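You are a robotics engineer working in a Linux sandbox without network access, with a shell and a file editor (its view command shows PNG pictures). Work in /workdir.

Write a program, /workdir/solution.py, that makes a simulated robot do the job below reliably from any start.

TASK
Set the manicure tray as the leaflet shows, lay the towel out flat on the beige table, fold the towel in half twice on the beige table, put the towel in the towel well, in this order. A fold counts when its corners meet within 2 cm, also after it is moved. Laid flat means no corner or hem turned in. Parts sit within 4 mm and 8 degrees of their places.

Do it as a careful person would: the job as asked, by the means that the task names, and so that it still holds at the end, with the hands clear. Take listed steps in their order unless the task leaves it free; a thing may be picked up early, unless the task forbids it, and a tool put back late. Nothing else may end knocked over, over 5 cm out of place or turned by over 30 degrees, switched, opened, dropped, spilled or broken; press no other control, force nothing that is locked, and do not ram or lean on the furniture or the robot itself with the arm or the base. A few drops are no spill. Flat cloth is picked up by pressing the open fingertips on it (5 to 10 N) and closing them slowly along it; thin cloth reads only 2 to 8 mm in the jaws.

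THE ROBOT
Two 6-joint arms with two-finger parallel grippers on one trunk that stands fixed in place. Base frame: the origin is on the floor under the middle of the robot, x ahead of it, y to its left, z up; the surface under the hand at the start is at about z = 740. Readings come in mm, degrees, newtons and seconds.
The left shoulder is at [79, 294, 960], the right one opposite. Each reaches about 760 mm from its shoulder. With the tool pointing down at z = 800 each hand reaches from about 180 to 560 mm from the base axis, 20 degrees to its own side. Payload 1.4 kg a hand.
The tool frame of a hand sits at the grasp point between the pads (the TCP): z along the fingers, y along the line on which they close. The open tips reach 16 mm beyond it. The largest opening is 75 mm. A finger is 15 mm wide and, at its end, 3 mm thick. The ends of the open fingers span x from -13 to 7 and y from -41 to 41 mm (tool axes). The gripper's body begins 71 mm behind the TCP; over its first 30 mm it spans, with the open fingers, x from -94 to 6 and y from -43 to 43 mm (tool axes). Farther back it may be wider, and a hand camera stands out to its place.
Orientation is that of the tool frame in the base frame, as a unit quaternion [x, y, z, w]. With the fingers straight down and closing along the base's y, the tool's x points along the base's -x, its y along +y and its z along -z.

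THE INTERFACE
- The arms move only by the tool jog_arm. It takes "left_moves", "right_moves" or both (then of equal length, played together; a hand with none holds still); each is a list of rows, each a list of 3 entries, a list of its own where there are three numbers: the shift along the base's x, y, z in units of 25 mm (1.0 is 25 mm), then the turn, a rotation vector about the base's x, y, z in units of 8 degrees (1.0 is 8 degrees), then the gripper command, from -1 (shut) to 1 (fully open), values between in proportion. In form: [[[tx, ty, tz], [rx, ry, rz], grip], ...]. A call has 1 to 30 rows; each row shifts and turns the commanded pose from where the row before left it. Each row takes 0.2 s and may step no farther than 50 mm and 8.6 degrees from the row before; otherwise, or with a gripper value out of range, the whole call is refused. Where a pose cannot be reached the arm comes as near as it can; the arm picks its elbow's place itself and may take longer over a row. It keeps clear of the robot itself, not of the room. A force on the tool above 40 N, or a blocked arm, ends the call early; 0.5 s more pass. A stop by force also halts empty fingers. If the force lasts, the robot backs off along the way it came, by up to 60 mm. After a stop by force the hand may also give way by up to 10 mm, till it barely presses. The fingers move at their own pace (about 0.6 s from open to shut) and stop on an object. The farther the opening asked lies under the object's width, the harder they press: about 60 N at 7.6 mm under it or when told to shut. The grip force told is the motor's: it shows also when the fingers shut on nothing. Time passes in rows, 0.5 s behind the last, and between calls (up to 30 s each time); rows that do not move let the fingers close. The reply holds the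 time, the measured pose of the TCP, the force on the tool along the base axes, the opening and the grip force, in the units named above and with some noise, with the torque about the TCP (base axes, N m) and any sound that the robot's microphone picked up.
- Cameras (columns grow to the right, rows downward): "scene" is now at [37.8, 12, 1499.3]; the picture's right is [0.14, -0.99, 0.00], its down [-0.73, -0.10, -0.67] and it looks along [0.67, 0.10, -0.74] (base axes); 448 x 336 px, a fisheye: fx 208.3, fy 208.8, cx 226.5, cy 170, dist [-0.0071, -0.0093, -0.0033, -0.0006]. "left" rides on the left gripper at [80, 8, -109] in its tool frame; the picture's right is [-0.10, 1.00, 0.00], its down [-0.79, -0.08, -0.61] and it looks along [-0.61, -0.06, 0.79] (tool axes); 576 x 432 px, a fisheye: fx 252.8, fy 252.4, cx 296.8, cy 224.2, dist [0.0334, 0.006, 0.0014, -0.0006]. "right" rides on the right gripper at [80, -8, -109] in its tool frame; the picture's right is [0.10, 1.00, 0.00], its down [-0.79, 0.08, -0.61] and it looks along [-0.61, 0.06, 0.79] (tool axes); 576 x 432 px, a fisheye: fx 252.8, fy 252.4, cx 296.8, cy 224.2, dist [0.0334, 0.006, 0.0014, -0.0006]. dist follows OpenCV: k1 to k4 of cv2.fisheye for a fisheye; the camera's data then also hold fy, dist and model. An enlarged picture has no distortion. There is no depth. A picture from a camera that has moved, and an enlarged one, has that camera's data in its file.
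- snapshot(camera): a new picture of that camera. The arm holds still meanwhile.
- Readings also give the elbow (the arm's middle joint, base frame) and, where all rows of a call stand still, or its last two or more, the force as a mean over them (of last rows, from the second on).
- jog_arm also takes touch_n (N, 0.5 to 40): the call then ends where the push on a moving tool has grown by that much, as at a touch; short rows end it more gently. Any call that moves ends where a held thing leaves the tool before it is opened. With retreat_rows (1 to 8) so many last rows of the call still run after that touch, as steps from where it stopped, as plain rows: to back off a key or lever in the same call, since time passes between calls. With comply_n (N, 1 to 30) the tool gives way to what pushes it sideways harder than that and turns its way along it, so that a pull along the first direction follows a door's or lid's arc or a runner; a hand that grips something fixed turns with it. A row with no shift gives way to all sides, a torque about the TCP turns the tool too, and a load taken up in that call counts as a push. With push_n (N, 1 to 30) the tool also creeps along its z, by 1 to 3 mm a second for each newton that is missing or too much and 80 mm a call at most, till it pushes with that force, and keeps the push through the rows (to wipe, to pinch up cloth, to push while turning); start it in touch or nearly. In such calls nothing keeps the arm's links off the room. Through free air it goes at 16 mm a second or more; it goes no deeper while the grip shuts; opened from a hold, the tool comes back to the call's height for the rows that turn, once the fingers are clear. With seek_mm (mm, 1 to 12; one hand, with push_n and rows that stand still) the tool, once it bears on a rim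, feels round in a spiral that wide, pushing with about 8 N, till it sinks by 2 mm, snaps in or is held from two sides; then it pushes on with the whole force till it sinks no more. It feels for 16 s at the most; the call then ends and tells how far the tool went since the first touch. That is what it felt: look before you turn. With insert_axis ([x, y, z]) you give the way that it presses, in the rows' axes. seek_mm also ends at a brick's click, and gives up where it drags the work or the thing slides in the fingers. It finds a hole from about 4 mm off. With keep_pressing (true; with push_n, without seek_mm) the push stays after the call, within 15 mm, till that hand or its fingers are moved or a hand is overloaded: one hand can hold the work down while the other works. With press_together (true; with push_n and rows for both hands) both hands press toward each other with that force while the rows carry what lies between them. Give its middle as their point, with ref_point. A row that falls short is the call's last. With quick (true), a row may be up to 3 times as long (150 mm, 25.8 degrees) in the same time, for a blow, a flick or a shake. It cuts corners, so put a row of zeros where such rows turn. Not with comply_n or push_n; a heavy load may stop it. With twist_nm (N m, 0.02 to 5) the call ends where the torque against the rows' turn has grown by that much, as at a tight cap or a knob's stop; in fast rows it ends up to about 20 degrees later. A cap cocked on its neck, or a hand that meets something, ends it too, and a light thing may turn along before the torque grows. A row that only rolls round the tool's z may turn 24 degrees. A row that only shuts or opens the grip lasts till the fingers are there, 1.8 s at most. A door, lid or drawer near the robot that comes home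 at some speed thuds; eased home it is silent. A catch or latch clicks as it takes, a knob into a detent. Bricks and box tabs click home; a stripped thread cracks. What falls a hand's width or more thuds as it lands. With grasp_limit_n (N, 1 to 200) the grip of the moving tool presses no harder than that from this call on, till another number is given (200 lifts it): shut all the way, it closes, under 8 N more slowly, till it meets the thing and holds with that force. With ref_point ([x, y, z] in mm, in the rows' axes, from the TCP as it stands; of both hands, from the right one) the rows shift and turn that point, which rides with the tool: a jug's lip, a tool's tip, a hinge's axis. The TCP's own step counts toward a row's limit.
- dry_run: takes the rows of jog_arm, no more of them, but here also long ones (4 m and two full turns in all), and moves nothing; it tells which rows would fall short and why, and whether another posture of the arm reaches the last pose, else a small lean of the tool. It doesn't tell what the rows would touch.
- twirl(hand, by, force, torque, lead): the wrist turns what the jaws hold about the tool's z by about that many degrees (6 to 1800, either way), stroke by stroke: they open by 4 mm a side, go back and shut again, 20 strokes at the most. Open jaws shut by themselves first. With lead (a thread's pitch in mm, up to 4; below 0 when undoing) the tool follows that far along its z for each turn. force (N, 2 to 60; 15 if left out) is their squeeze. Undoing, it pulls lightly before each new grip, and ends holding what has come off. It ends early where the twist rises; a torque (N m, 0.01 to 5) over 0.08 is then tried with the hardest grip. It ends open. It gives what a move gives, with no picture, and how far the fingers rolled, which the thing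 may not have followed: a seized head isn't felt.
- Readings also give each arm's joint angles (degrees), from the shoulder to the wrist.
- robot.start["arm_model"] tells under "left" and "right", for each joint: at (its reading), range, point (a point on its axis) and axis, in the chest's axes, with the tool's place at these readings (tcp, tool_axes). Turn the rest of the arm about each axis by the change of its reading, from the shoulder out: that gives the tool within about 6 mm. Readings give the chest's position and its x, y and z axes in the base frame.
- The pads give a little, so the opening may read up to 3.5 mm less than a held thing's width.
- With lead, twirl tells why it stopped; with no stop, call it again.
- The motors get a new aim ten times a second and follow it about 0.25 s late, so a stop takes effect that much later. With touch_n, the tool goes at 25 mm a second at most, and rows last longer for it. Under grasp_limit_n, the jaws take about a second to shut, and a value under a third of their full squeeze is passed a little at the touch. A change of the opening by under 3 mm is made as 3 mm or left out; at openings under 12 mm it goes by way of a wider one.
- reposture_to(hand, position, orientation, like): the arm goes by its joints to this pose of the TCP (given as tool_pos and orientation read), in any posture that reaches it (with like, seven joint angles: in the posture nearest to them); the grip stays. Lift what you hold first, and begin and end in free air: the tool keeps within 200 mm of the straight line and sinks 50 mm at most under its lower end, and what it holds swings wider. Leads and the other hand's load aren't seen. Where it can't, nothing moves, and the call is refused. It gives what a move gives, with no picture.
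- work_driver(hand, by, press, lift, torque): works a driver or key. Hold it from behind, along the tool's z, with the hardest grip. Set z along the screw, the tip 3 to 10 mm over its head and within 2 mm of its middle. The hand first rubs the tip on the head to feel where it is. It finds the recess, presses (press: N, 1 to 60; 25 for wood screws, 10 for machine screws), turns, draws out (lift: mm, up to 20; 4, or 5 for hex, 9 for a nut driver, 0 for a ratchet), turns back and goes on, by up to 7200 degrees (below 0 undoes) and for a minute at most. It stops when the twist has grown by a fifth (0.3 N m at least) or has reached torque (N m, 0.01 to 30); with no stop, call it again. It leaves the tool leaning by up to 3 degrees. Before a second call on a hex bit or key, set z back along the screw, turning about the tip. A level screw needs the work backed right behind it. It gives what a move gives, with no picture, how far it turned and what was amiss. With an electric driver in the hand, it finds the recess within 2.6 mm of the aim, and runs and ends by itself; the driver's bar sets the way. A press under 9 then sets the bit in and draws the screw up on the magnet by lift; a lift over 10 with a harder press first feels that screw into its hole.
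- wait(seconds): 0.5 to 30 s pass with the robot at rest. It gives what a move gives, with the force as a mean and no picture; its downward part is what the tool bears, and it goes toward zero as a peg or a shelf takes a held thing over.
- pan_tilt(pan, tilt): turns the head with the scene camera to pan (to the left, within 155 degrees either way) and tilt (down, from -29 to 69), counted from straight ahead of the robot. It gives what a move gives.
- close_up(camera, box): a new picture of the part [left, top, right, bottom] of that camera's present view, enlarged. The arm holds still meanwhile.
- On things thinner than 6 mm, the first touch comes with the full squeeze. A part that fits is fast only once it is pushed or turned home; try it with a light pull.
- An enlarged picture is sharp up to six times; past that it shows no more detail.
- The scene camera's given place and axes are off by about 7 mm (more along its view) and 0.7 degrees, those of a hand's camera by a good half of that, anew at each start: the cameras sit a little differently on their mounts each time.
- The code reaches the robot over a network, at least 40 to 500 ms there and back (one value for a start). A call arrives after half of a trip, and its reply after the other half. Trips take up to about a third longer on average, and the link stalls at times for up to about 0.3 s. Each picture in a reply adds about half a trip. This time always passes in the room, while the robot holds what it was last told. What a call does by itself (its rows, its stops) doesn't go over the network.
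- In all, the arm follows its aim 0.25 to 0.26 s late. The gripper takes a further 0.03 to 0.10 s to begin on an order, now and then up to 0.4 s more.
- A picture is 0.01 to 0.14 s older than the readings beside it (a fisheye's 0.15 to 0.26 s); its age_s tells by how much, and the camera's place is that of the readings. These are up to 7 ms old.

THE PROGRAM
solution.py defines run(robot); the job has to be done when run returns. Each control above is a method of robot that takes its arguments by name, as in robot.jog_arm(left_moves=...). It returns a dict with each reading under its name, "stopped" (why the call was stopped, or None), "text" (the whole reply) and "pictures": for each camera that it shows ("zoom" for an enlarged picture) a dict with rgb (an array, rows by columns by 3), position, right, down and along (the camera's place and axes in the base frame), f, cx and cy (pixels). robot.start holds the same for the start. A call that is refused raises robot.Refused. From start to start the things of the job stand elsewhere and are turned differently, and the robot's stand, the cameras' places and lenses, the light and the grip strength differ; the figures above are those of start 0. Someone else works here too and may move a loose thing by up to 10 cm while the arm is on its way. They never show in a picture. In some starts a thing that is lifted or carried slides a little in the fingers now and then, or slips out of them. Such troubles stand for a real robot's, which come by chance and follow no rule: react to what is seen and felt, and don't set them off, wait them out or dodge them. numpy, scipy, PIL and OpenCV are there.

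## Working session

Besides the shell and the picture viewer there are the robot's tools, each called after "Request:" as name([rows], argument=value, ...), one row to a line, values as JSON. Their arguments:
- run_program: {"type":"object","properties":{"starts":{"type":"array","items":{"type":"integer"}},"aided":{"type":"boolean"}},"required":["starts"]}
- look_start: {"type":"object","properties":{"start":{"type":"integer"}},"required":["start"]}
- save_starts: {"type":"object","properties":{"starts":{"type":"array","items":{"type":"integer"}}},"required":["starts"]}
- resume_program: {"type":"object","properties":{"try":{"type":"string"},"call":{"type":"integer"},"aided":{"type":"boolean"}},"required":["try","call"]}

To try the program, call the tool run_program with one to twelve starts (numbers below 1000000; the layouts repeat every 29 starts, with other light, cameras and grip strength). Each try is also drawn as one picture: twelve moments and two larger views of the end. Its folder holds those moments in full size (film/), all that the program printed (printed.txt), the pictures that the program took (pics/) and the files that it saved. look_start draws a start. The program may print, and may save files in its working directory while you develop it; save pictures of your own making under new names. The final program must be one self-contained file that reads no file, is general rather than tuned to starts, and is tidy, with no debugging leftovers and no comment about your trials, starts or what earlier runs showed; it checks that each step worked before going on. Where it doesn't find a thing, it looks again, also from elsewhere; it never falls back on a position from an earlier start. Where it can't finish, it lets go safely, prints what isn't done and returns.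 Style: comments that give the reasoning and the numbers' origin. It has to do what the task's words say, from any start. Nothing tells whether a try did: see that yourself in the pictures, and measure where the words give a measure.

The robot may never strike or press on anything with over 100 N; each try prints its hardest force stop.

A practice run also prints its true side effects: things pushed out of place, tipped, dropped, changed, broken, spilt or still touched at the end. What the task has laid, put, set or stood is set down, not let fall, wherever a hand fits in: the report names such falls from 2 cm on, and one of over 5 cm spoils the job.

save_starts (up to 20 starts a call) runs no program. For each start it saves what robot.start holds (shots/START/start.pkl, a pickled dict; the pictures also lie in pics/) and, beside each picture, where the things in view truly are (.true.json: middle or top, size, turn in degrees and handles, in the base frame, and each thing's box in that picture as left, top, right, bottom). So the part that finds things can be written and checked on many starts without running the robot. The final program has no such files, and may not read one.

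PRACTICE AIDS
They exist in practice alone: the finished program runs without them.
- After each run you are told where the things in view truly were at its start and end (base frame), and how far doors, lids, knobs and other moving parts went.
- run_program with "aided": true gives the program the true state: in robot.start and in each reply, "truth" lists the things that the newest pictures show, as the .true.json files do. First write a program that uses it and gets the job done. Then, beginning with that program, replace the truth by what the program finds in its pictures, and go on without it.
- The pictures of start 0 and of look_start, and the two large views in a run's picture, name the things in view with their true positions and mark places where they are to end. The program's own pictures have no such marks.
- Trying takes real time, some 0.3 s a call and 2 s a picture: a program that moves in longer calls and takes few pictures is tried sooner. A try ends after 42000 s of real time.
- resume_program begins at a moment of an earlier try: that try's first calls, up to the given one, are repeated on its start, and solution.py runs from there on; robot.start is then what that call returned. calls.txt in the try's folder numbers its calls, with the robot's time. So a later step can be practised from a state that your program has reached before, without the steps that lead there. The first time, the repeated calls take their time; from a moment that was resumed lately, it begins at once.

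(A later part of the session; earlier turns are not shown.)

```bash
cd /workdir && cat src/o_fold.py src/z_main.py && cat tools/devcloth.py && cat fin.sh b.sh bf.sh sm.sh
```

```text
# Length and width of the towel folded once and twice, with the layers' thickness and the tubes at the creases.
FOLDED = {1: (175.0, 270.0), 2: (182.0, 142.0)}
# In the second fold the inner layer needs 22 mm less cloth: half a turn round a layer and the air beside it.
# So that this does not add up at one corner, the first fold lays its hem half of that toward the side that stays.
SHIFT = 11.0
EDGE_DEPTH = 44.0                               # the second fold pins both layers this far from their edge
PILE_DEPTH = 58.0                               # four layers need this much to buckle up between the fingers
# The way down into the well, back from its end and up, in lengths of what hangs from the hand.
LANDING = (1.11, 1.45), (1.11, 1.04), (0.87, 0.8), (0.47, 0.4), (0, 0)
MOST_STEPS = 80                                 # five steps do it if all goes well


class Folding:
    """Folds the flat towel twice and puts it in the well.

    Each flap is let go a little above the layer under it: there the pinched loop springs
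    open freely, while on the cloth it would stay as a wave or drag that layer along."""

    def __init__(self, setting):
        self.setting, self.rig, self.towel = setting, setting.rig, Towel(setting.rig)
        self.hands, self.arm = self.towel.hands, self.towel.left
        self.folds, self.redone, self.aim, self.heading, self.true, self.opened = 0, 0, SHIFT, 0.0, False, False
        self.tray = self.well = self.to_holes = self.side = self.site = self.far_edge = None

    def follow_tray(self):
        """Looks whether the tray is still in its place, and lays the work out anew if it is not."""
        self.rig.rest_both()
        with contextlib.suppress(Trouble):
            self.setting.follow_tray()
        if self.tray is None or np.abs(wrap(self.rig.tray - self.tray)).max() > 8:
            self.tray, self.towel.site = self.rig.tray, self.towel.choose_site()
            self.side, self.site = self.choose_site()
        R, p = tray_pose(self.rig.tray)
        self.well, self.to_holes = (p + R @ at(WELL_CENTRE, 0))[:2], R[:2, 1]

    def edge_hold(self, side, middle, ahead, length, width):
        """Where the second fold takes the left edge (side 1) or the right one: both layers, near its middle."""
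        outward = side * left_of(ahead)
        return middle + (70 - length / 2) * ahead + (width / 2 - EDGE_DEPTH) * outward, -outward, EDGE_DEPTH + 14, 2, 10

    def choose_site(self):
        """The side at which the second fold starts, and a site with room for that even if the towel lands 12 mm off."""
        best = np.inf, 1, self.towel.site
        for cost, site in sites(self.rig, 210):
            for side in (1, -1):
                total = cost + 0.5 * max(290 - site.origin[0], 0)
                for off in (12, 0):
                    ways = total < best[0] and self.hands.pinches(self.arm, *self.edge_hold(side, site.at(100, 130 + side * off), site.ahead, 172, 266))
                    total += 0.12 * ways[0].cost if ways else 50 if off else np.inf
                best = min(best, (total, side, site), key=lambda choice: choice[0])
        return best[1:]

    def count_folds(self, outline):
        """Only a towel that has been laid flat and folded counts; a heap may have the same outline."""
        sizes = outline.rectangle()[2]
        like = [times for times, size in FOLDED.items() if np.abs(sizes - size).max() < 24 and outline.area > 0.8 * sizes.prod()]
        return like[0] if like and self.folds else 0

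    def near_corner(self, outline, side):
        """The folded towel's near left corner (side 1) or its near right one, and the ways ahead and outward there."""
        middle, ahead, (length, width) = outline.rectangle()
        return middle - length / 2 * ahead + width / 2 * side * left_of(ahead), ahead, side * left_of(ahead)

    def first_fold_error(self, outline):
        """By how many mm the upper hem is shifted too far, from the towel's width and from the strip that it bares.

        Flush layers look 260 mm wide, and 3.5 mm more if the upper one stands out on the left, away from the head."""
        stands_out = 1.2 * (outline.sides()[2][1] - 261.7 + 1.7 * self.side)
        return (stands_out + self.towel.set_back(outline, *self.near_corner(outline, self.side)) + 2) / 2 - SHIFT

    def second_fold_gap(self, outline):
        """About how far apart the four corners lie, by the top layer's two edges and by how far the flap has overshot."""
        corner, ahead, outward = self.near_corner(outline, -self.side)
        edges = self.towel.set_back(outline, corner, ahead, outward), self.towel.set_back(outline, corner, -outward, -ahead) - 1
        # Layers that lie askew also show in the outline: it fills 93 in 100 of its rectangle if true, and 90 at a gap of 20 mm.
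        gaps = [np.linalg.norm(np.maximum(edges, 0)) - 0.5, 200 * (1 - outline.area / outline.rectangle()[2].prod())]
        if self.far_edge is not None:
            # The pinch draws the whole towel 6 mm its way, and that edge stood out by half the shift before.
            gaps.append((outline.points[outline.nearest(self.far_edge + 10 * outward)] - self.far_edge) @ outward + 6 + SHIFT / 2)
        return max(gaps)

    def is_true(self, outline):
        """Whether the corners meet with a margin for the next move. Each fold that is made anew is judged more mildly."""
        if np.abs(outline.rectangle()[2] - FOLDED[self.folds]).max() > 14:
            return False
        if self.folds == 2:
            return self.second_fold_gap(outline) < min(18 + self.hands.on_tray + 0.4 * self.redone, 20)
        error = self.first_fold_error(outline)
        if abs(error) < 5.8 + 0.6 * self.redone:
            return True
        # About half of such an error comes from the arms' postures, and would come again.
        self.aim = np.clip(self.aim - error / 2, SHIFT - 5, SHIFT + 5)
        return False

    def unfolding(self, outline):
        """The step that opens the towel by its top layer alone, and with what; None if the hands cannot get at that.

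        A loose layer is 6 mm thick, and the outer finger keeps some mm clear of those that are to stay."""
        corner, ahead, outward = self.near_corner(outline, -self.side)
        holds = [[(mm, corner + (DEPTH + 5) * ahead - across * outward, ahead, DEPTH + 19, 2 * self.folds, 30)
                  for mm in (18, 32, 48) for across in [abs(end - mm) + 4 + 12 * (self.folds == 2)]] for end in (0, TOWEL_SHORT - 4)]
        if self.folds == 2:
            holds = [hold[1:] for hold in holds[0] if self.hands.pinches(self.arm, *hold[1:])]
            return holds and (self.towel.draw_corner, (holds[0], 24.0))
        hem = Hem(outline.end(left_of(ahead) - ahead), outline.end(-left_of(ahead) - ahead))
        hem.ends, hem.skim = holds[::self.side], 10.5
        return self.towel.plan_hem(hem) and (self.towel.lay_flat, (hem,))

    def in_well(self, outline):
        """Whether the outline passes the well's rim by under 12 mm. At the rim's height it is a fortieth nearer to the head."""
        points = outline.points - (outline.points - HEAD) / 40 - self.well
        return (np.abs(points @ np.c_[left_of(self.to_holes), self.to_holes]) < WELL_HALF + 12).all()

    def first_fold(self, hem):
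        """Hangs the towel from its near hem, lays its lower half down, and brings the held hem back to the free one."""
        towel, site = self.towel, self.site
        towel.take_hem(hem)
        towel.carry_hem(hem, [(40, HANG + 45), (-10, HANG + 45)], 24, still=4, site=site)
        # The way goes a little too far at first, so that the free hem is drawn out flat.
        towel.carry_hem(hem, [(0, HANG + 10), (70, HANG - 10), (140, HANG - 55), (225, 122), (205, 132)], 14, 1, site=site)
        # The left upper arm may hide the free hem's left corner, so the hem is followed from the right one.
        outline = towel.see()
        corner = outline.end(-site.ahead - site.left)
        side = outline.stretch(corner.index - 220, corner.index - 15)
        across = unit(side[:60].mean(0) - side[-60:].mean(0))
        if not corner.crisp or np.ptp(side @ left_of(across)) > 9 or across @ site.left < 0.95:
            towel.lay_down(hem, HANG)
            raise Trouble("the free hem has not come down flat")
        # Pinched corners land 6 mm to the left of where they are aimed.
        landed = Site(side.mean(0) + ((corner.xy - side.mean(0)) @ across - 6 - self.aim * self.side) * across, -left_of(across))
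        self.folds = 1
        # A taut hem would make the corners jump as they are let go.
        hem.across[towel.left] -= TAUT
        towel.carry_hem(hem, [(166, 130), (104, 86), (DEPTH - 1, DROP)], 10, 1, site=landed)
        self.hands.settle()
        self.hands.let_go({arm: -landed.ahead for arm in hem.holds})

    def second_fold(self, outline):
        """Takes both layers at a side edge, near their corners, and lays them over on the other edge."""
        middle, ahead, (length, width) = outline.sides()
        hold = self.edge_hold(self.side, middle, ahead, length, width)
        outward, reach = -hold[1], width / 2 - EDGE_DEPTH
        near = hold[0] - reach * outward
        self.hands.take(self.arm, *hold, check=self.towel.still_there)
        self.far_edge = outline.points[outline.nearest(middle + (22 - length / 2) * ahead - width / 2 * outward)]
        # The inner layers stand out, and seen from the head, more so on the left; the outer one is aimed short of them.
        short = 13.5 - 2.5 * self.side
        # Up and down at about 45 degrees the flap hangs slack and pulls at nothing.
        way = [(0.8 * reach, 30), (0, reach + 14), (short - 6 - 0.55 * reach, 0.45 * reach + 30), (short - reach, 44)]
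        self.hands.carry({self.arm: [at(near + s * outward + 2 * ahead, TABLE_Z + z) for s, z in way]}, 10, {self.arm: -outward}, 2)
        self.hands.settle()
        self.hands.set_down(self.arm, at(near + way[-1][0] * outward + 2 * ahead, TABLE_Z + 4 * LAYER), outward)

    def put_in_well(self, outline):
        """Carries the towel by its four hems, which keeps them in place, and lets its far end come down first and trail."""
        arm, hands, floor = self.arm, self.hands, TABLE_Z + TRAY_FLOOR
        middle, ahead, (length, _) = outline.rectangle()
        lever, hang, landings = length / 2 - PILE_DEPTH, length - PILE_DEPTH, []
        hold = middle - lever * ahead, ahead, PILE_DEPTH + 15, 4.7, 10
        for lead in (left_of(self.to_holes), -left_of(self.to_holes)):
            way = [at(self.well + (lever - back * hang) * lead, floor + up * hang + 36) for back, up in LANDING]
            end = max(way[1:], key=lambda point: np.linalg.norm(point[:2] - LEFT_SHOULDER)), -lead
            landings.append((min((pinch.cost for pinch in hands.pinches(arm, *hold, end)), default=np.inf), way, end))
        landings.sort(key=lambda landing: landing[0])
        hands.take(arm, *hold, landings[0][2], check=self.towel.still_there)
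        over = hold[0] + 0.6 * hang * ahead
        hands.carry({arm: [at(hold[0] + 10 * ahead, TABLE_Z + 50), at(over, TABLE_Z + hang + 15), at(over, TABLE_Z + hang + 90)]}, 14, {arm: ahead}, 2)
        for _, way, (_, inward) in landings:
            with contextlib.suppress(NoWay):
                hands.carry({arm: way[:1]}, 14, {arm: inward}, 2)
                hands.carry({arm: way[1:]}, 12, {arm: inward}, 2, exact=True)
                self.heading = direction(inward)
                return hands.set_down(arm, at(way[-1], floor + 4.7 * LAYER), inward, ("tray",))
        hands.carry({arm: [at(over, TABLE_Z + hang + 50), at(hold[0] - 20 * ahead, TABLE_Z + 36)]}, 12, {arm: ahead}, 2)
        hands.let_go({arm: -ahead})
        raise Trouble("the hand finds no way into the well")

    def choose(self, outline, done):
        """The next step, and with what; None once the towel is to stay in the well."""
        towel = self.towel
        on_tray = self.hands.on_tray = bool(self.rig.room.floor(outline.middle, 0.0) > TABLE_Z)
        outline.heading = self.heading * on_tray
        opening = self.folds > 0 and done[-1] in (towel.lay_flat, towel.draw_corner)
        folded, self.folds = self.folds > 0 and not opening, self.count_folds(outline)
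        # A towel that still looks folded after it was opened has a corner caught underneath.
        self.opened = self.folds > 0 and (opening or self.opened)
        if self.folds:
            stuck = self.opened or done[-4:] == [None] * 4 or (on_tray and not self.in_well(outline))
            self.true = not self.opened and self.is_true(outline)
            back = (stuck or not self.true) and done[-6:] != [None] * 6 and self.unfolding(outline)
            # Folding anew takes up to 25 steps.
            if self.in_well(outline) and (not back or len(done) > MOST_STEPS - 25):
                return None
            self.far_edge, self.redone = None, self.redone + bool(back)
            if back:
                return back
            if not stuck:
                return self.second_fold if self.folds == 1 else self.put_in_well, (outline,)
        step, arguments = towel.next_step(outline, done, folded or self.opened or on_tray)
        if step == towel.lay_flat and towel.is_flat(outline) and towel.plan_hem(*arguments, self.site):
            return self.first_fold, arguments
        return step, arguments

    def finish(self):
        """Looks, and takes the step that what it sees calls for, till the towel is in the well.

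        Tells whether its corners are seen to meet there."""
        towel, done = self.towel, []
        while len(done) < MOST_STEPS and done[-14:] != [None] * 14:
            try:
                self.follow_tray()
                choice = self.choose(towel.look(), done)
                if not choice:
                    return self.true
                step, arguments = choice
                step(*arguments)
                done.append(step)
            except Trouble as trouble:
                print("Towel:", trouble)
                done.append(None)
                with contextlib.suppress(Trouble):
                    towel.put_down()
            if self.hands.held:
                raise Trouble("the towel cannot be laid down again")
        raise Trouble("the towel would not lie flat and fold")


def run(robot):
    rig, undone = Rig(robot), ["setting the tray", "laying the towel flat, folding it and putting it in the well"]
    try:
        rig.calibrate()
        setting = Setting(rig)
        setting.set_all()
        if setting.held:
            raise Trouble("a part cannot be set down anywhere")
        setting.make_room()
        setting.stand_file_up()
        try:
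            undone[1:] = [] if Folding(setting).finish() else ["bringing the towel's corners within 2 cm of each other"]
        except Trouble as trouble:
            print("Stopped:", trouble)
        # The work beside the tray may have shaken it, so the parts are looked at once more.
        upright = setting.stand_file_up()
< truncated lines 246-253 >
...t done: %s." % "; ".join(undone) if undone else "Done.")
def show(robot,rig,tag,zoom=True):
    rig.overview(); t=robot.truth['towel']; c=np.array(t['own_corners'])
    if zoom:
        m=np.array(t['centre'],float); rig.close_view(m+np.array([[-200,-200,0],[200,200,0],[-200,200,0],[200,-200,0]]))
    print(tag,'call',robot.n,'t',robot.t,c.astype(int).tolist(),'open',t['lies_open'],'top',t['top_z'],'sides',np.linalg.norm(c-np.roll(c,-1,0),axis=1).astype(int))
    return np.array([mine(rig,robot,p) for p in c])
def mine(rig,robot,p):
    t=robot.truth['manicure tray']; return rz(rig.tray[2]-t['yaw'])@(np.array(p,float)-[t['centre'][0],t['centre'][1],0])+[rig.tray[0],rig.tray[1],0]
def P(*a): return np.array(a,float)
def pinch(a,xy,R,opening=38,force=5,z=757):
    g=np.r_[xy[:2],z+40]; g0=opening/37.5-1
    a.through([(g+[0,0,50],R),(g,R)],grip=g0); a.settle(g,R,mm=2,tries=2)
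    a.through([(np.r_[g[:2],z],R)],step=8,still=1)
    base=a.q+a.lag; d=a.pressing([0,0,-force])
    a._send([base+d*.5,base+d,base+d]+[base+d]*10,[g0]*3+list(np.linspace(g0,-1,8))+[-1,-1]); print('pinch',a.pose()[0],a.force,a.opening)
def load_cal(robot):
    rig=Rig(robot)
    for l,r,fix,head,tray in CALS:
        if np.linalg.norm(np.r_[l,r]-np.r_[robot.start['left_tool_pos'],robot.start['right_tool_pos']])<3:
            for a,f in zip(rig.arms.values(),fix): a.set_fix(np.array(f))
            rig.head_fix=tuple(np.array(h) for h in head); robot.pan_tilt(pan=0,tilt=60)
            rig.rest_both()
            rig.overview(); rig.set_tray(np.array(tray)); rig.find_table(); return rig
    rig.calibrate(); checkpoint(robot,'cal',rig)
    pickle.dump((robot.start['left_tool_pos'],robot.start['right_tool_pos'],[a.fix for a in rig.arms.values()],rig.head_fix,rig.tray),open('cal.pkl','wb'))
    return rig
_n=[0]
def seen(robot,T,tag,o=None):
    o=o or T.look(); t=robot.truth['towel']; c=np.array([mine(T.rig,robot,p) for p in t['own_corners']])
    print(tag,'call',robot.n,'t',int(robot.t),c.astype(int).tolist(),'open',t['lies_open'],'top',t['top_z'],'sides',np.linalg.norm(c-np.roll(c,-1,0),axis=1).astype(int),'area',int(o.area/100),'rect',o.rectangle()[2].round())
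    D=spatial.distance.pdist(c[:,:2])
    if 'fold' in tag or 'well' in tag: n=o.rectangle()[1]; print('   GAPS',D.round(),((c-c[c[:,2].argmin()])[:,:2]@np.c_[n,left_of(n)]).round().astype(int).tolist(),c[:,2].astype(int))
    im=T.plan.rgb.copy(); px=lambda p: tuple(T.plan.to_px(p).round().astype(int).tolist())
    for t in o.tips(): cv2.line(im,px(t.xy-4*t.inward),px(t.xy-16*t.inward),(0,255,0) if t.crisp else (255,255,0),2)
    for k,p in enumerate(c): cv2.circle(im,px(p),3+3*k,(255,0,0),1)
    im=np.ascontiguousarray(im.transpose(1,0,2)[::-1,::-1]); im=cv2.resize(im,None,fx=.7,fy=.7,interpolation=cv2.INTER_AREA); cv2.putText(im,tag,(3,14),0,.5,(255,255,255),1)
    _n[0]+=1; cv2.imwrite('t%02d.png'%_n[0],im[...,::-1]); pickle.dump((T.plan.rgb,T.plan.low,o.points,c),open('t%02d.pkl'%_n[0],'wb'))
    return o,c
def corners(robot,rig): return np.array([mine(rig,robot,p) for p in robot.truth['towel']['own_corners']])
def rescue(T,e):
    print(' TROUBLE',e)
    for a in (T.left,T.right):
        p,R=a.pose()
        if p[2]<1150:
            a.jaws(40)
            try: a.through([(p+40*UP,R)])
            except Trouble: pass
def true_solids(rig,robot):
    for n,t in robot.truth.items():
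        if n in ('manicure tray','towel','beige table','towel well') or 'centre' not in t: continue
        c=mine(rig,robot,t['centre']); s=np.array(t['size'])/2
        if t.get('tilt',0)>5: s[:]=s.max()
        rig.room.solids[n]=Solid(c,rz(t['yaw']),s)
    R,p=tray_pose(rig.tray)
    for n,h in dict(lotion=99,cleanser=84,block=85,file=110,cup=42,jar=44,pot=36,pusher=112).items():
        x,y,r,_=HOLES[n]; rig.room.solids['set '+n]=Solid(p+R@[x,y,6+h/2],R,[r+2,r+2,h/2],True)
def film(rig,tag):
    v=rig.overview(); im=cv2.resize(v.rgb[90:336,60:300],None,fx=1.5,fy=1.5,interpolation=cv2.INTER_CUBIC); cv2.putText(im,tag,(3,14),0,.5,(255,255,255),1)
    _n[0]+=1; cv2.imwrite('t%02d.png'%_n[0],im[...,::-1])
def fences(a,b): m=at((a[:2]+b[:2])/2,0); return (m,unit(at(a[:2]-b[:2],0))),(m,unit(at(b[:2]-a[:2],0)))
def handpic(a,tag,size=60):
    v=a.look(); p,R=a.pose(); z=a.look_closely(v,p+R[:,2]*14+np.array([[size,0,0],[-size,0,0],[0,size,0],[0,-size,0]]),0)
    im=cv2.resize(z.rgb,(380,380),interpolation=cv2.INTER_AREA); cv2.putText(im,tag,(3,14),0,.5,(255,255,255),1)
    _n[0]+=1; cv2.imwrite('t%02d.png'%_n[0],im[...,::-1])

def spy(robot,T,pics=True):
    look=T.look; H=T.hands; pinch=H.pinch; k=[0]
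    def look2(*a):
        o=look(*a); seen(robot,T,str(getattr(T,'last',None)),o); k[0]+=1; checkpoint(robot,'%d'%robot.n,T.rig); return o
    def pinch2(a,p,*args):
        w=pinch(a,p,*args); print(' pinch',a.hand,p.xy,'L',p.layers,'op',p.opening,'cost %.0f yaw %.0f tilt %.0f'%(p.cost,direction(p.R[:,1])-90,math.degrees(math.acos(min(1,-p.R[2,2])))),'->',w)
        if pics and p.layers: handpic(a,'%s L%d %.1f'%(a.hand,p.layers,w))
        return w
    T.look=look2; H.pinch=pinch2
def blockers(rig,arm,q,op=50,lim=45):
    C,r=arm_shapes(arm,[q],op); c=C[0,0]; out={n:(round((s.distance(c)-r).min()),int((s.distance(c)-r).argmin())) for n,s in list(rig.room.solids.items())+[('body%d'%k,b) for k,b in enumerate(rig.room.body)] if (s.distance(c)-r).min()<lim}
    g=gaps_between((C,r),rig.room.other_arm(arm))[0]
    if g<lim: out['arm']=round(g)
    return out
def tell_stops(rig):
    global drive
    d=drive
    def drive(plans,**k):
        try: d(plans,**k)
        except Trouble as e:
            print('  STOP',str(e)[:150],[(a.hand,a.joints().round().tolist(),blockers(rig,a,a.joints(),a.opening)) for a in rig.arms.values()]); raise
def watch(robot,T):
    H=T.hands; let_go=H.let_go; carry=H.carry; last={}
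    def carry2(ways,*a,**k):
        carry(ways,*a,**k)
        inward=a[1] if len(a)>1 else None
        for arm,w in ways.items():
            R=arm.pose()[1]; W=H.held[arm].turned(inward[arm]) if inward else R
            last[arm]='%s miss %s slant %.0f yaw %.0f'%(arm.hand[0],(H.holding(arm)-w[-1]).round().astype(int).tolist(),math.degrees(math.acos(min(1,R[2]@W[2]))),wrap(direction(R[:,1])-direction(W[:,1])))
    def let2(ways,*a,**k):
        if getattr(T,'last','') in ('first_fold','second_fold','put_in_well','lay_flat'):
            T.rig.overview(); print('  let',[last.get(x) for x in ways],[H.holding(x)[:2].round().astype(int).tolist() for x in ways],corners(robot,T.rig).round().astype(int).tolist())
        let_go(ways,*a,**k)
    H.carry=carry2; H.let_go=let2
def capped(T,N):
    look=T.look; n=[0]
    def f(*a):
        o=look(*a); n[0]+=1
        if n[0]>=N and T.last!='put_in_well': raise SystemError('cap')
        return o
    T.look=f
def slide(T,xy,vec,force,top=7,opening=40):
    a=T.left; R=tool_R(wrap(direction(vec),180),0); p=at(xy,TABLE_Z+TIP+top)
    T.rig.room.travel(a,a.inverse(p+45*UP,R),opening); a.through([(p+12*UP,R)],step=12); a.settle(p+12*UP,R,mm=1.5,tries=2)
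    way=a.commands(a.solve(line([a.pose(),(p,R)],4.0))); push=a.pressing([0,0,-force])
    drive({a:(way+[way[-1]+push*k for k in (.5,1,1)],[a.grip]*(len(way)+3))}); p0=a.pose()[0]; f0=a.force; aim=np.zeros(2); log=[]
    for _ in range(4):
        miss=vec-(a.pose()[0]-p0)[:2]
        if np.linalg.norm(miss)<1.5: break
        way=a.commands(a.solve(line([(p+at(aim,0),R),(p+at(aim+miss,0),R)],3.0)),a.inverse(p+at(aim,0),R)); aim=aim+miss
        drive({a:([q+push for q in way+way[-1:]*2],[a.grip]*(len(way)+2))}); log.append((a.pose()[0]-p0).round(1).tolist())
    here=a.pose()[0]; a.through([(here+10*UP,R),(here+45*UP,R)],step=5)
    print(' slide',xy,vec,force,'z %.1f'%(p0[2]-TABLE_Z-TIP),f0,log)
NAMES=dict(cleanser='cleanser bottle',lotion='hand lotion bottle',file='salon file',block='shine block',jar='cuticle cream jar',cup='soaking cup',pusher='cuticle pusher',pot='dappen pot')
def pack(s): return dict(view=s.view.__dict__,table=s.table,doubt=s.doubt,fingers=s.fingers and (s.fingers[0].__dict__,s.fingers[1].astype(np.uint8)))
def pose_of(t): return t and (t.p,t.R,t.quality)
def record(robot,S,keep=True):
    F=S.finder; rig=S.rig; n=[0]; cur={}
    def dump(tag,**d):
        n[0]+=1
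        if keep: pickle.dump(dict(d,solids={k:v.__dict__ for k,v in rig.room.solids.items()},tray=rig.tray,front=rig.front,side=rig.side,truth=dict(robot.truth)),open('r%03d_%s.pkl'%(n[0],tag),'wb'))
    def wrap_(o,name,f):
        g=getattr(o,name); setattr(o,name,lambda *a,**k: f(g,*a,**k))
    def vs(name,p):
        t=robot.truth[NAMES[name]]; return '%s tilt %.0f/%d q %.2f'%((p.middle-mine(rig,robot,t['centre'])).round().astype(int).tolist(),p.tilt,t['tilt'],p.quality) if p else None
    def search(g,name,sights,low,high):
        p=g(name,sights,low,high)
        if cur.get('sights') is not sights: cur['sights']=sights; dump('survey',sights=[pack(s) for s in sights],low=low,high=high)
        t=robot.truth[NAMES[name]]
        if n[0]>1 or not p or p.quality<.4 or abs(p.tilt-t['tilt'])>5 or np.linalg.norm(p.middle-mine(rig,robot,t['centre']))>9: print(' found',name,vs(name,p))
        return p
    wrap_(F,'search',search)
    def closer(g,*a): cur['close']=g(*a); return cur['close']
    wrap_(F,'closer',closer)
    def look_again(g,arm,name,s):
        before=F.parts[name]; p=None
        try: p=g(arm,name,s); return p
        finally:
            dump('pick_'+name,sight=pack(cur['close']),guess=pose_of(before),found=pose_of(p),tool=arm.pose())
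            print('  look',p and '%s tilt %.0f q %.2f'%(p.middle-before.middle,p.tilt,p.quality))
    wrap_(S,'look_again',look_again)
    def pick(g,name,m):
        cur['name']=name; z=m.part.R.T@m.pose[1]
        print(name,'t %d call %d'%(robot.t,robot.n),m.arm.hand,'cost %.0f lean %.0f width %.0f/%.0f'%(m.cost,math.degrees(math.atan2(-z[2,0],-z[2,2])),m.width,m.opening),'STOP%d'%m.goal.tilt if np.linalg.norm(m.goal.p-S.hole(name).p)>1 else ''); return g(name,m)
    wrap_(S,'pick',pick)
    for a in rig.arms.values():
        def jaws(g,o,*x,**k):
            w=g(o,*x,**k)
            if o==0 and 'name' in cur and k.get('grasp_limit_n',0)<30: print('  grip',w)
            return w
        wrap_(a,'jaws',jaws)
    def see_held(g,arm):
        before=S.held; s=g(arm); h=S.held; dump('held_'+cur['name'],sight=pack(cur['close']),guess=pose_of(before),found=pose_of(h),tool=arm.pose(),opening=arm.opening,filled=S.filled()); turn=np.degrees(rotvec(h.R@before.R.T))
        if h is before or np.linalg.norm(h.p-before.p)>2.5 or np.linalg.norm(turn)>3: print('  held op %.1f'%arm.opening,'foot',h.p-before.p,'turn',turn,'SAME' if h is before else '')
        return s
    wrap_(S,'see_held',see_held)
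    def see_tray(g,sight,name):
        fit=fit_tray(sight.view,rig.tray,S.filled()+[name],near=True); R,p=sight.view.R@fit.R,sight.view.p+sight.view.R@fit.t; d=S.hole(name,(R,p)).p-S.hole(name).p
        if fit.count<100 or fit.share<.55 or np.linalg.norm(d)>3: print('  tray n %d share %.2f'%(fit.count,fit.share),d)
        return g(sight,name)
    wrap_(S,'see_tray',see_tray)
    def lower(g,arm,p,R):
        ok=g(arm,p,R); print('  lower','P'*ok[1],arm.pose()[0]-p); return ok
    wrap_(S,'lower',lower)
    def footed(g,part,sights):
        p=g(part,sights); name=[n for n in SHAPES if SHAPES[n] is part.shape][0]
        if name=='file' or p.quality<.3:
            dump('set_'+name,sight=pack(sights[0]),guess=pose_of(part),found=pose_of(p)); t=robot.truth[NAMES[name]]
            print('   true',name,(mine(rig,robot,t['centre'])-S.hole(name).middle).round(1),t['tilt'])
        return p
    wrap_(F,'footed',footed)
def report(robot,S):
    S.rig.rest_both(); S.rig.overview(); S.rig.close_view(S.rig.tray_corners(),12); out=[]
    for n in ORDER:
        t=robot.truth[NAMES[n]]; d=mine(S.rig,robot,t['centre'])-S.hole(n).middle
        if np.linalg.norm(d)>3.5 or t['tilt']>5: out.append((n,d.round().tolist(),t['tilt']))
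    print('PARTS t %d'%robot.t,'OK' if not out else out)
def fake_set(rig,robot):
    S=Setting(rig); true_solids(rig,robot); S.finder.find_board()
    for k in [k for k in rig.room.solids if k.startswith('set ') or k=='manicure board']: del rig.room.solids[k]
    for n in ORDER: S.finder.note(n,S.hole(n))
    return S

def judge(F,force=0):
    true=F.is_true; left=[force]
    def is_true(o):
        v=F.first_fold_error(o) if F.folds==1 else F.second_fold_gap(o); aim=F.aim; ok=true(o)
        print('  judge fold',F.folds,'%.1f'%v,'aim %.1f'%aim,ok)
        if ok and F.folds==2 and left[0]: left[0]-=1; print('  judge FORCED'); return False
        return ok
    F.is_true=is_true
_choose=Folding.choose
def _choose2(F,*a):
    r=_choose(F,*a); F.towel.last=r and r[0].__name__; return r
Folding.choose=_choose2
#!/bin/bash
cd /workdir; cat src/[a-z]_*.py > solution.py; python -m pyflakes solution.py 2>/dev/null; python - <<'P'
import symtable,builtins,re
s=open('/workdir/solution.py').read(); compile(s,'s','exec')
top=symtable.symtable(s,'s','exec'); names={x.get_name() for x in top.get_symbols() if x.is_assigned() or x.is_imported() or x.is_namespace()}|set(dir(builtins))
def walk(t):
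    for x in t.get_symbols():
        if x.is_global() and x.is_referenced() and x.get_name() not in names: print('UNDEFINED',x.get_name(),'in',t.get_name())
    for c in t.get_children(): walk(c)
walk(top)
for n in set(re.findall(r'def (\w+)',s))|set(re.findall(r'^([A-Z_]+)\b',s,re.M)):
    if len(re.findall(r'\b%s\b'%n,s))<2 and not n.startswith('__') and n!='run': print('UNUSED',n)
print(len(s.split('\n')),'lines, longest',max(map(len,s.split('\n'))), 'truth' in s, 'open(' in s)
P
#!/bin/bash
cd /workdir; python - > /tmp/cals.py <<'E'
import glob,pickle,numpy as np
L=lambda x: x.tolist() if isinstance(x,np.ndarray) else [L(y) for y in x] if isinstance(x,(list,tuple)) else x
d={f.split('start')[1].split('/')[0]:L(pickle.load(open(f,'rb'))) for f in sorted(glob.glob('runs/*/cal.pkl'))}
print('CALS=%r'%list(d.values()))
E
cat /tmp/cals.py tools/devcloth.py $1 > /tmp/e.py; python tools/build.py /tmp/e.py $2
#!/bin/bash
# full job with logging
cd /workdir; (sed 's/^def run(/def main(/' src/z_main.py; cat ${1:-exp30.py}) > /tmp/full.py; ./b.sh /tmp/full.py $2
#!/bin/bash
# one-line summaries of a batch
cd /workdir; b=${1:-$(ls runs | tail -1 | cut -c1-3)}; date
for d in $(ls -d runs/${b}_* | sort -t t -k3 -n); do s=${d#*start}; echo "== $s (L$((s%29))): $(grep -E ' call [0-9]+ t [0-9]+ \[\[' $d/log.txt | awk '{printf "%s ", $1}')"
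grep -E 'PARTS|^Tray|STOP |EXC|CAP|^Towel|^Stopped|^Done|^Not done|DONE|TROUBLE' $d/log.txt | cut -c1-110 | tr '\n' '|'; echo
python3 - $d <<'P'
import sys,re
L=open(sys.argv[1]+'/log.txt').read().split('\n'); o=[]
for a,b in zip(L,L[1:]):
    if b.startswith('   GAPS'):
        g=sorted(map(float,re.search(r'\[(.*?)\]',b).group(1).split())); o.append('%s %d'%(a.split()[0][:6],g[1] if a.startswith('first') else g[-1]))
print('   gaps',*o)
P
done
```

```bash
cd /workdir && cat exp26.py && cat tools/fold2.py tools/deltas.py && grep -n "def at\b" -A4 src/a_geom.py && grep -n "def at(" -A4 src/*.py && grep -n "def gaps" -A16 src/f_room.py && tail -12 src/z_main.py
```

```text
def run(robot):
    robot=Counted(robot); rig=load_cal(robot); tell_stops(rig); S=fake_set(rig,robot)
    try:
        S.make_room(); F=Folding(S); T=F.towel; F.follow_tray(); spy(robot,T,False); watch(robot,T)
        print('site',T.site.origin,'%.0f'%direction(T.site.ahead),'fold',F.side,F.site.origin,'%.0f'%direction(F.site.ahead),rig.front,rig.side); capped(T,10)
        F.finish(); print('DONE')
    except (Trouble,SystemError) as e: print('TROUBLE',e)
    except Exception:
        import traceback; print('EXC',traceback.format_exc()[-700:])
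import sys,re,glob,pickle,cv2,numpy as np
from scipy.spatial.distance import pdist
rows=[]
for d in sorted(sum((glob.glob('/workdir/runs/%s_*'%b) for b in sys.argv[1:]),[])):
    L=open(d+'/log.txt').read().split('\n'); prev=None; pin=let=None
    for l in L:
        m=re.match(r' pinch left \[ *([\d.]+) +([-\d.]+) *\] L 2 .*tilt (\d+) -> ([\d.]+)',l)
        if m: pin=list(map(float,m.groups()))
        if l.startswith('  let'): let=l
        m=re.match(r'(\w+) call \d+ t \d+ (\[\[.*?\]\])',l)
        if not m: continue
        c=np.array(eval(m.group(2)),float)+.5
        if m.group(1)=='second_fold' and prev and prev[0]=='first_fold' and pin and let and pdist(c[:,:2]).max()<45:
            a=prev[1]; o=np.argsort(np.linalg.norm(a[:,:2]-pin[:2],axis=1)); mv,st=o[:2],o[2:]
            l1,l2=st[np.argsort(a[st,2])]; l4=[k for k in mv if (k-l1)%2][0]; l3=[k for k in mv if k!=l4][0]
            v=a[l1,:2]-a[l4,:2]; v/=np.linalg.norm(v); u=np.array([v[1],-v[0]]); u*=np.sign(u[0]); A=np.c_[u,v]
            g=re.search(r"miss (\[.*?\]) slant (\d+).*?\] (\[\[.*?\]\]) (\[\[.*\]\])",let); hand=np.array(eval(g.group(3))[0]); b=np.array(eval(g.group(4)),float)
            P=lambda x:(np.array(x)[...,:2]-a[l1,:2])@A
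            pa,pc,pb=P(a),P(c),P(b); mm=(pc[l3]+pc[l4]-pc[l1]-pc[l2])/2
            depth=P(pin[:2])-(pa[l3]+pa[l4])/2; stay=(pa[l1]+pa[l2])/2
            aim=P(hand)-stay+depth*[-1,1]; drag=(pb[l1]+pb[l2])/2-stay; drag2=(pc[l1]+pc[l2]-pb[l1]-pb[l2])/2
            rows.append((-np.sign(v[1]),*mm,*aim,*drag,*drag2,depth[1],pa[l2,1],pa[l3,1]-pa[l4,1],pin[2],pin[3],float(g.group(2)),pc[l2,1]-pc[l1,1]+pc[l3,1]-pc[l4,1],pdist(c[:,:2]).max()))
            if not __import__('os').environ.get('Q'): print(d[14:].replace('_start',':').ljust(8),' '.join('%4.0f'%x for x in rows[-1]))
        prev=m.group(1),c; pin=let=None
R=np.array(rows); N='side mu mv aimu aimv dragu dragv d2u d2v depth a b tilt grip slant a+b gap'.split(); print('        ',' '.join('%4s'%n[:4] for n in N))
for s in (1,-1): r=R[R[:,0]==s]; print('n',len(r),'mean',r.mean(0).round(1),'\n   std',r.std(0).round(1))
np.save('/tmp/fold2.npy',R)
for t in (1,2): print(N[t],{n:round(np.corrcoef(R[:,t],R[:,k])[0,1],2) for k,n in enumerate(N)})
import sys,re,glob,pickle,cv2,numpy as np
from scipy.spatial.distance import pdist
def frame(pts,c):
    mid,sz,turn=cv2.minAreaRect(pts.astype(np.float32)); u=np.array([np.cos(np.radians(turn)),np.sin(np.radians(turn))]); v=np.array([-u[1],u[0]])
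    if sz[0]<sz[1]: u,v=v,u
    r=np.array(mid)-c[:,:2].mean(0); return np.c_[u*np.sign(r@u),-v*np.sign(r@v)]
D=[]
for d in sorted(sum((glob.glob('/workdir/runs/%s_*'%b) for b in sys.argv[1:]),[])):
    L=open(d+'/log.txt').read().split('\n'); k=0; prev=None; note=''
    for l in L:
        if 'L 4.7' in l: note=re.search(r'tilt.*',l).group(0)
        if l.startswith('  let') and note and 'miss' not in note: note+=' '+l.split("'")[1][2:]
        m=re.match(r'(\w+) call \d+ t \d+ \[\[',l)
        if not m: continue
        k+=1
        try: t=pickle.load(open(d+'/t%02d.pkl'%k,'rb'))
        except Exception: continue
        if m.group(1)=='put_in_well' and prev and prev[0]=='second_fold' and note:
            a,b=prev[1][3],t[3]; o=np.argsort(a[:,2]); A,B=frame(prev[1][2],a),frame(t[2],b)
            x,y=(a[o[1:]]-a[o[0]])[:,:2]@A,(b[o[1:]]-b[o[0]])[:,:2]@B; D.append(y-x)
            adj=np.linalg.norm((b-np.roll(b,1,0))[:,:2],axis=1).max()
            print(d[14:].replace('_start',':').ljust(8),str(x.round().astype(int).tolist()).replace(' ','').ljust(26),str((y-x).round().astype(int).tolist()).replace(' ','').ljust(30),'%2.0f>%2.0f/%2.0f'%(pdist(a[:,:2]).max(),pdist(b[:,:2]).max(),adj),'turn %4.0f'%np.degrees(np.arctan2(B[1,0],B[0,0])),note.replace(', ',','))
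        prev=m.group(1),t; note=''
D=np.array(D); print('median',np.median(D,0).round(1).tolist(),'mad',(1.48*np.median(abs(D-np.median(D,0)),0)).round(1).tolist())
29:def at(xy, z):
30-    return np.array([xy[0], xy[1], z], float)
31-
32-
33-def direction(v):
src/a_geom.py:29:def at(xy, z):
src/a_geom.py-30-    return np.array([xy[0], xy[1], z], float)
src/a_geom.py-31-
src/a_geom.py-32-
src/a_geom.py-33-def direction(v):
--
src/h_part.py:170:    def at(self, height):
src/h_part.py-171-        return self.p + height * self.R[:, 2]
src/h_part.py-172-
src/h_part.py-173-    def corners(self):
src/h_part.py-174-        a, b = self.shape.half
--
src/n_towel.py:169:    def at(self, along, across):
src/n_towel.py-170-        return self.origin + along * self.ahead + across * self.left
src/n_towel.py-171-
src/n_towel.py-172-    def reach(self, radius):
src/n_towel.py-173-        """How far along the right hem the right hand gets, within this radius of its shoulder."""
36:def gaps_to(solids, centres, radii):
37-    gaps, middles = np.full(len(centres), 999.0), centres[:, :len(HAND_SHAPE)].mean(1)
38-    for solid in solids:
39-        # The whole hand lies within 170 mm of its middle; farther things can only meet the links.
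40-        near = solid.distance(middles) < 230
41-        gaps = np.minimum(gaps, (solid.distance(centres[:, -10:]) - radii[-10:]).min(1))
42-        if near.any():
43-            gaps[near] = np.minimum(gaps[near], (solid.distance(centres[near]) - radii).min(1))
44-    return gaps
45-
46-
47:def gaps_between(shapes, other):
48-    """Gaps from many postures of one arm to one of the other, less 10 mm for their sway.
49-
50-    The robot's self-check keeps a hand some 20 to 30 mm farther off the other arm's links."""
51-    def coarse(centres, radii):
52-        # Every fifth of the fingers' points will do for this.
53-        some = (radii > 0) | (np.arange(len(radii)) % 5 == 0)
54-        return centres[..., some, :], (radii + np.r_[np.zeros(len(radii) - 10), [16] * 5, [26] * 5])[some]
55-
56-    (own, radii), (far, far_radii) = coarse(*shapes), coarse(*other)
57-    apart = [(spatial.distance.cdist(a.reshape(-1, 3), b) - far_radii).min(1) for a, b in zip(own, far)]
58-    return (np.min(apart, 0).reshape(-1, len(radii)) - radii).min(1) - 10
59-
60-
61-def nearness(gaps):
62-    """Cost of coming near things; under 6 mm it outweighs all else."""
63-    return 0.04 * np.clip(25 - gaps, 0, None) ** 2 + 1000 * (gaps < 6)
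--
126:    def gaps(self, arm, joints, opening, skip=()):
127-        """For each set of joint angles the least distance to anything, the other arm included."""
128-        gaps, shapes = self.gaps_to_things(arm, joints, opening, skip)
129-        return np.minimum(gaps, gaps_between(shapes, self.other_arm(arm)) - self.caution)
130-
131:    def gaps_to_things(self, arm, joints, opening, skip=()):
132-        (centres, read), radii = shapes = arm_shapes(arm, joints, opening)
133-        # The fingertips have to work near the table, so there the gap counts from their
134-        # own level: it is only asked that the rest of the hand stays higher up.
135-        slack = np.zeros(len(radii))
136-        slack[:len(HAND_SHAPE)] = np.clip(HAND_SHAPE[:, 2] + 40, 0, 56) * 0.5
137-        slack[len(HAND_SHAPE):len(HAND_SHAPE) + len(arm.load)] = 30
138-        # The self-check goes by the joints' readings, not by their true angles.
139-        return np.min([(centres[..., 2] - radii + slack).min(1) - TABLE_Z,
140-                       gaps_to([solid for name, solid in self.solids.items() if name not in skip], centres, radii) - self.caution / 3,
141-                       gaps_to(self.body, centres, radii) + 12, gaps_to(self.body, read, radii) - 4 - self.caution], 0), shapes
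142-
143-    def route(self, arm, goal, opening, start=None, skip=(), keep=25.0):
144-        """Corners in joint space of a short way to goal that keeps so many mm off things.
145-
146-        The shortest way through a set of likely and random postures is tried leg by leg."""
147-        start = arm.joints() if start is None else start
        except Trouble as trouble:
            print("Stopped:", trouble)
        # The work beside the tray may have shaken it, so the parts are looked at once more.
        upright = setting.stand_file_up()
        rig.rest_both()
        setting.check_set()
        undone[:1] = ["standing the %s in its hole" % name for name in ORDER if not setting.is_set(name) or (name == "file" and not upright)]
    except (Trouble, robot.Refused) as trouble:
        print("Stopped:", trouble)
    with contextlib.suppress(Trouble, robot.Refused):
        rig.rest_both()
    print("Not done: %s." % "; ".join(undone) if undone else "Done.")
```

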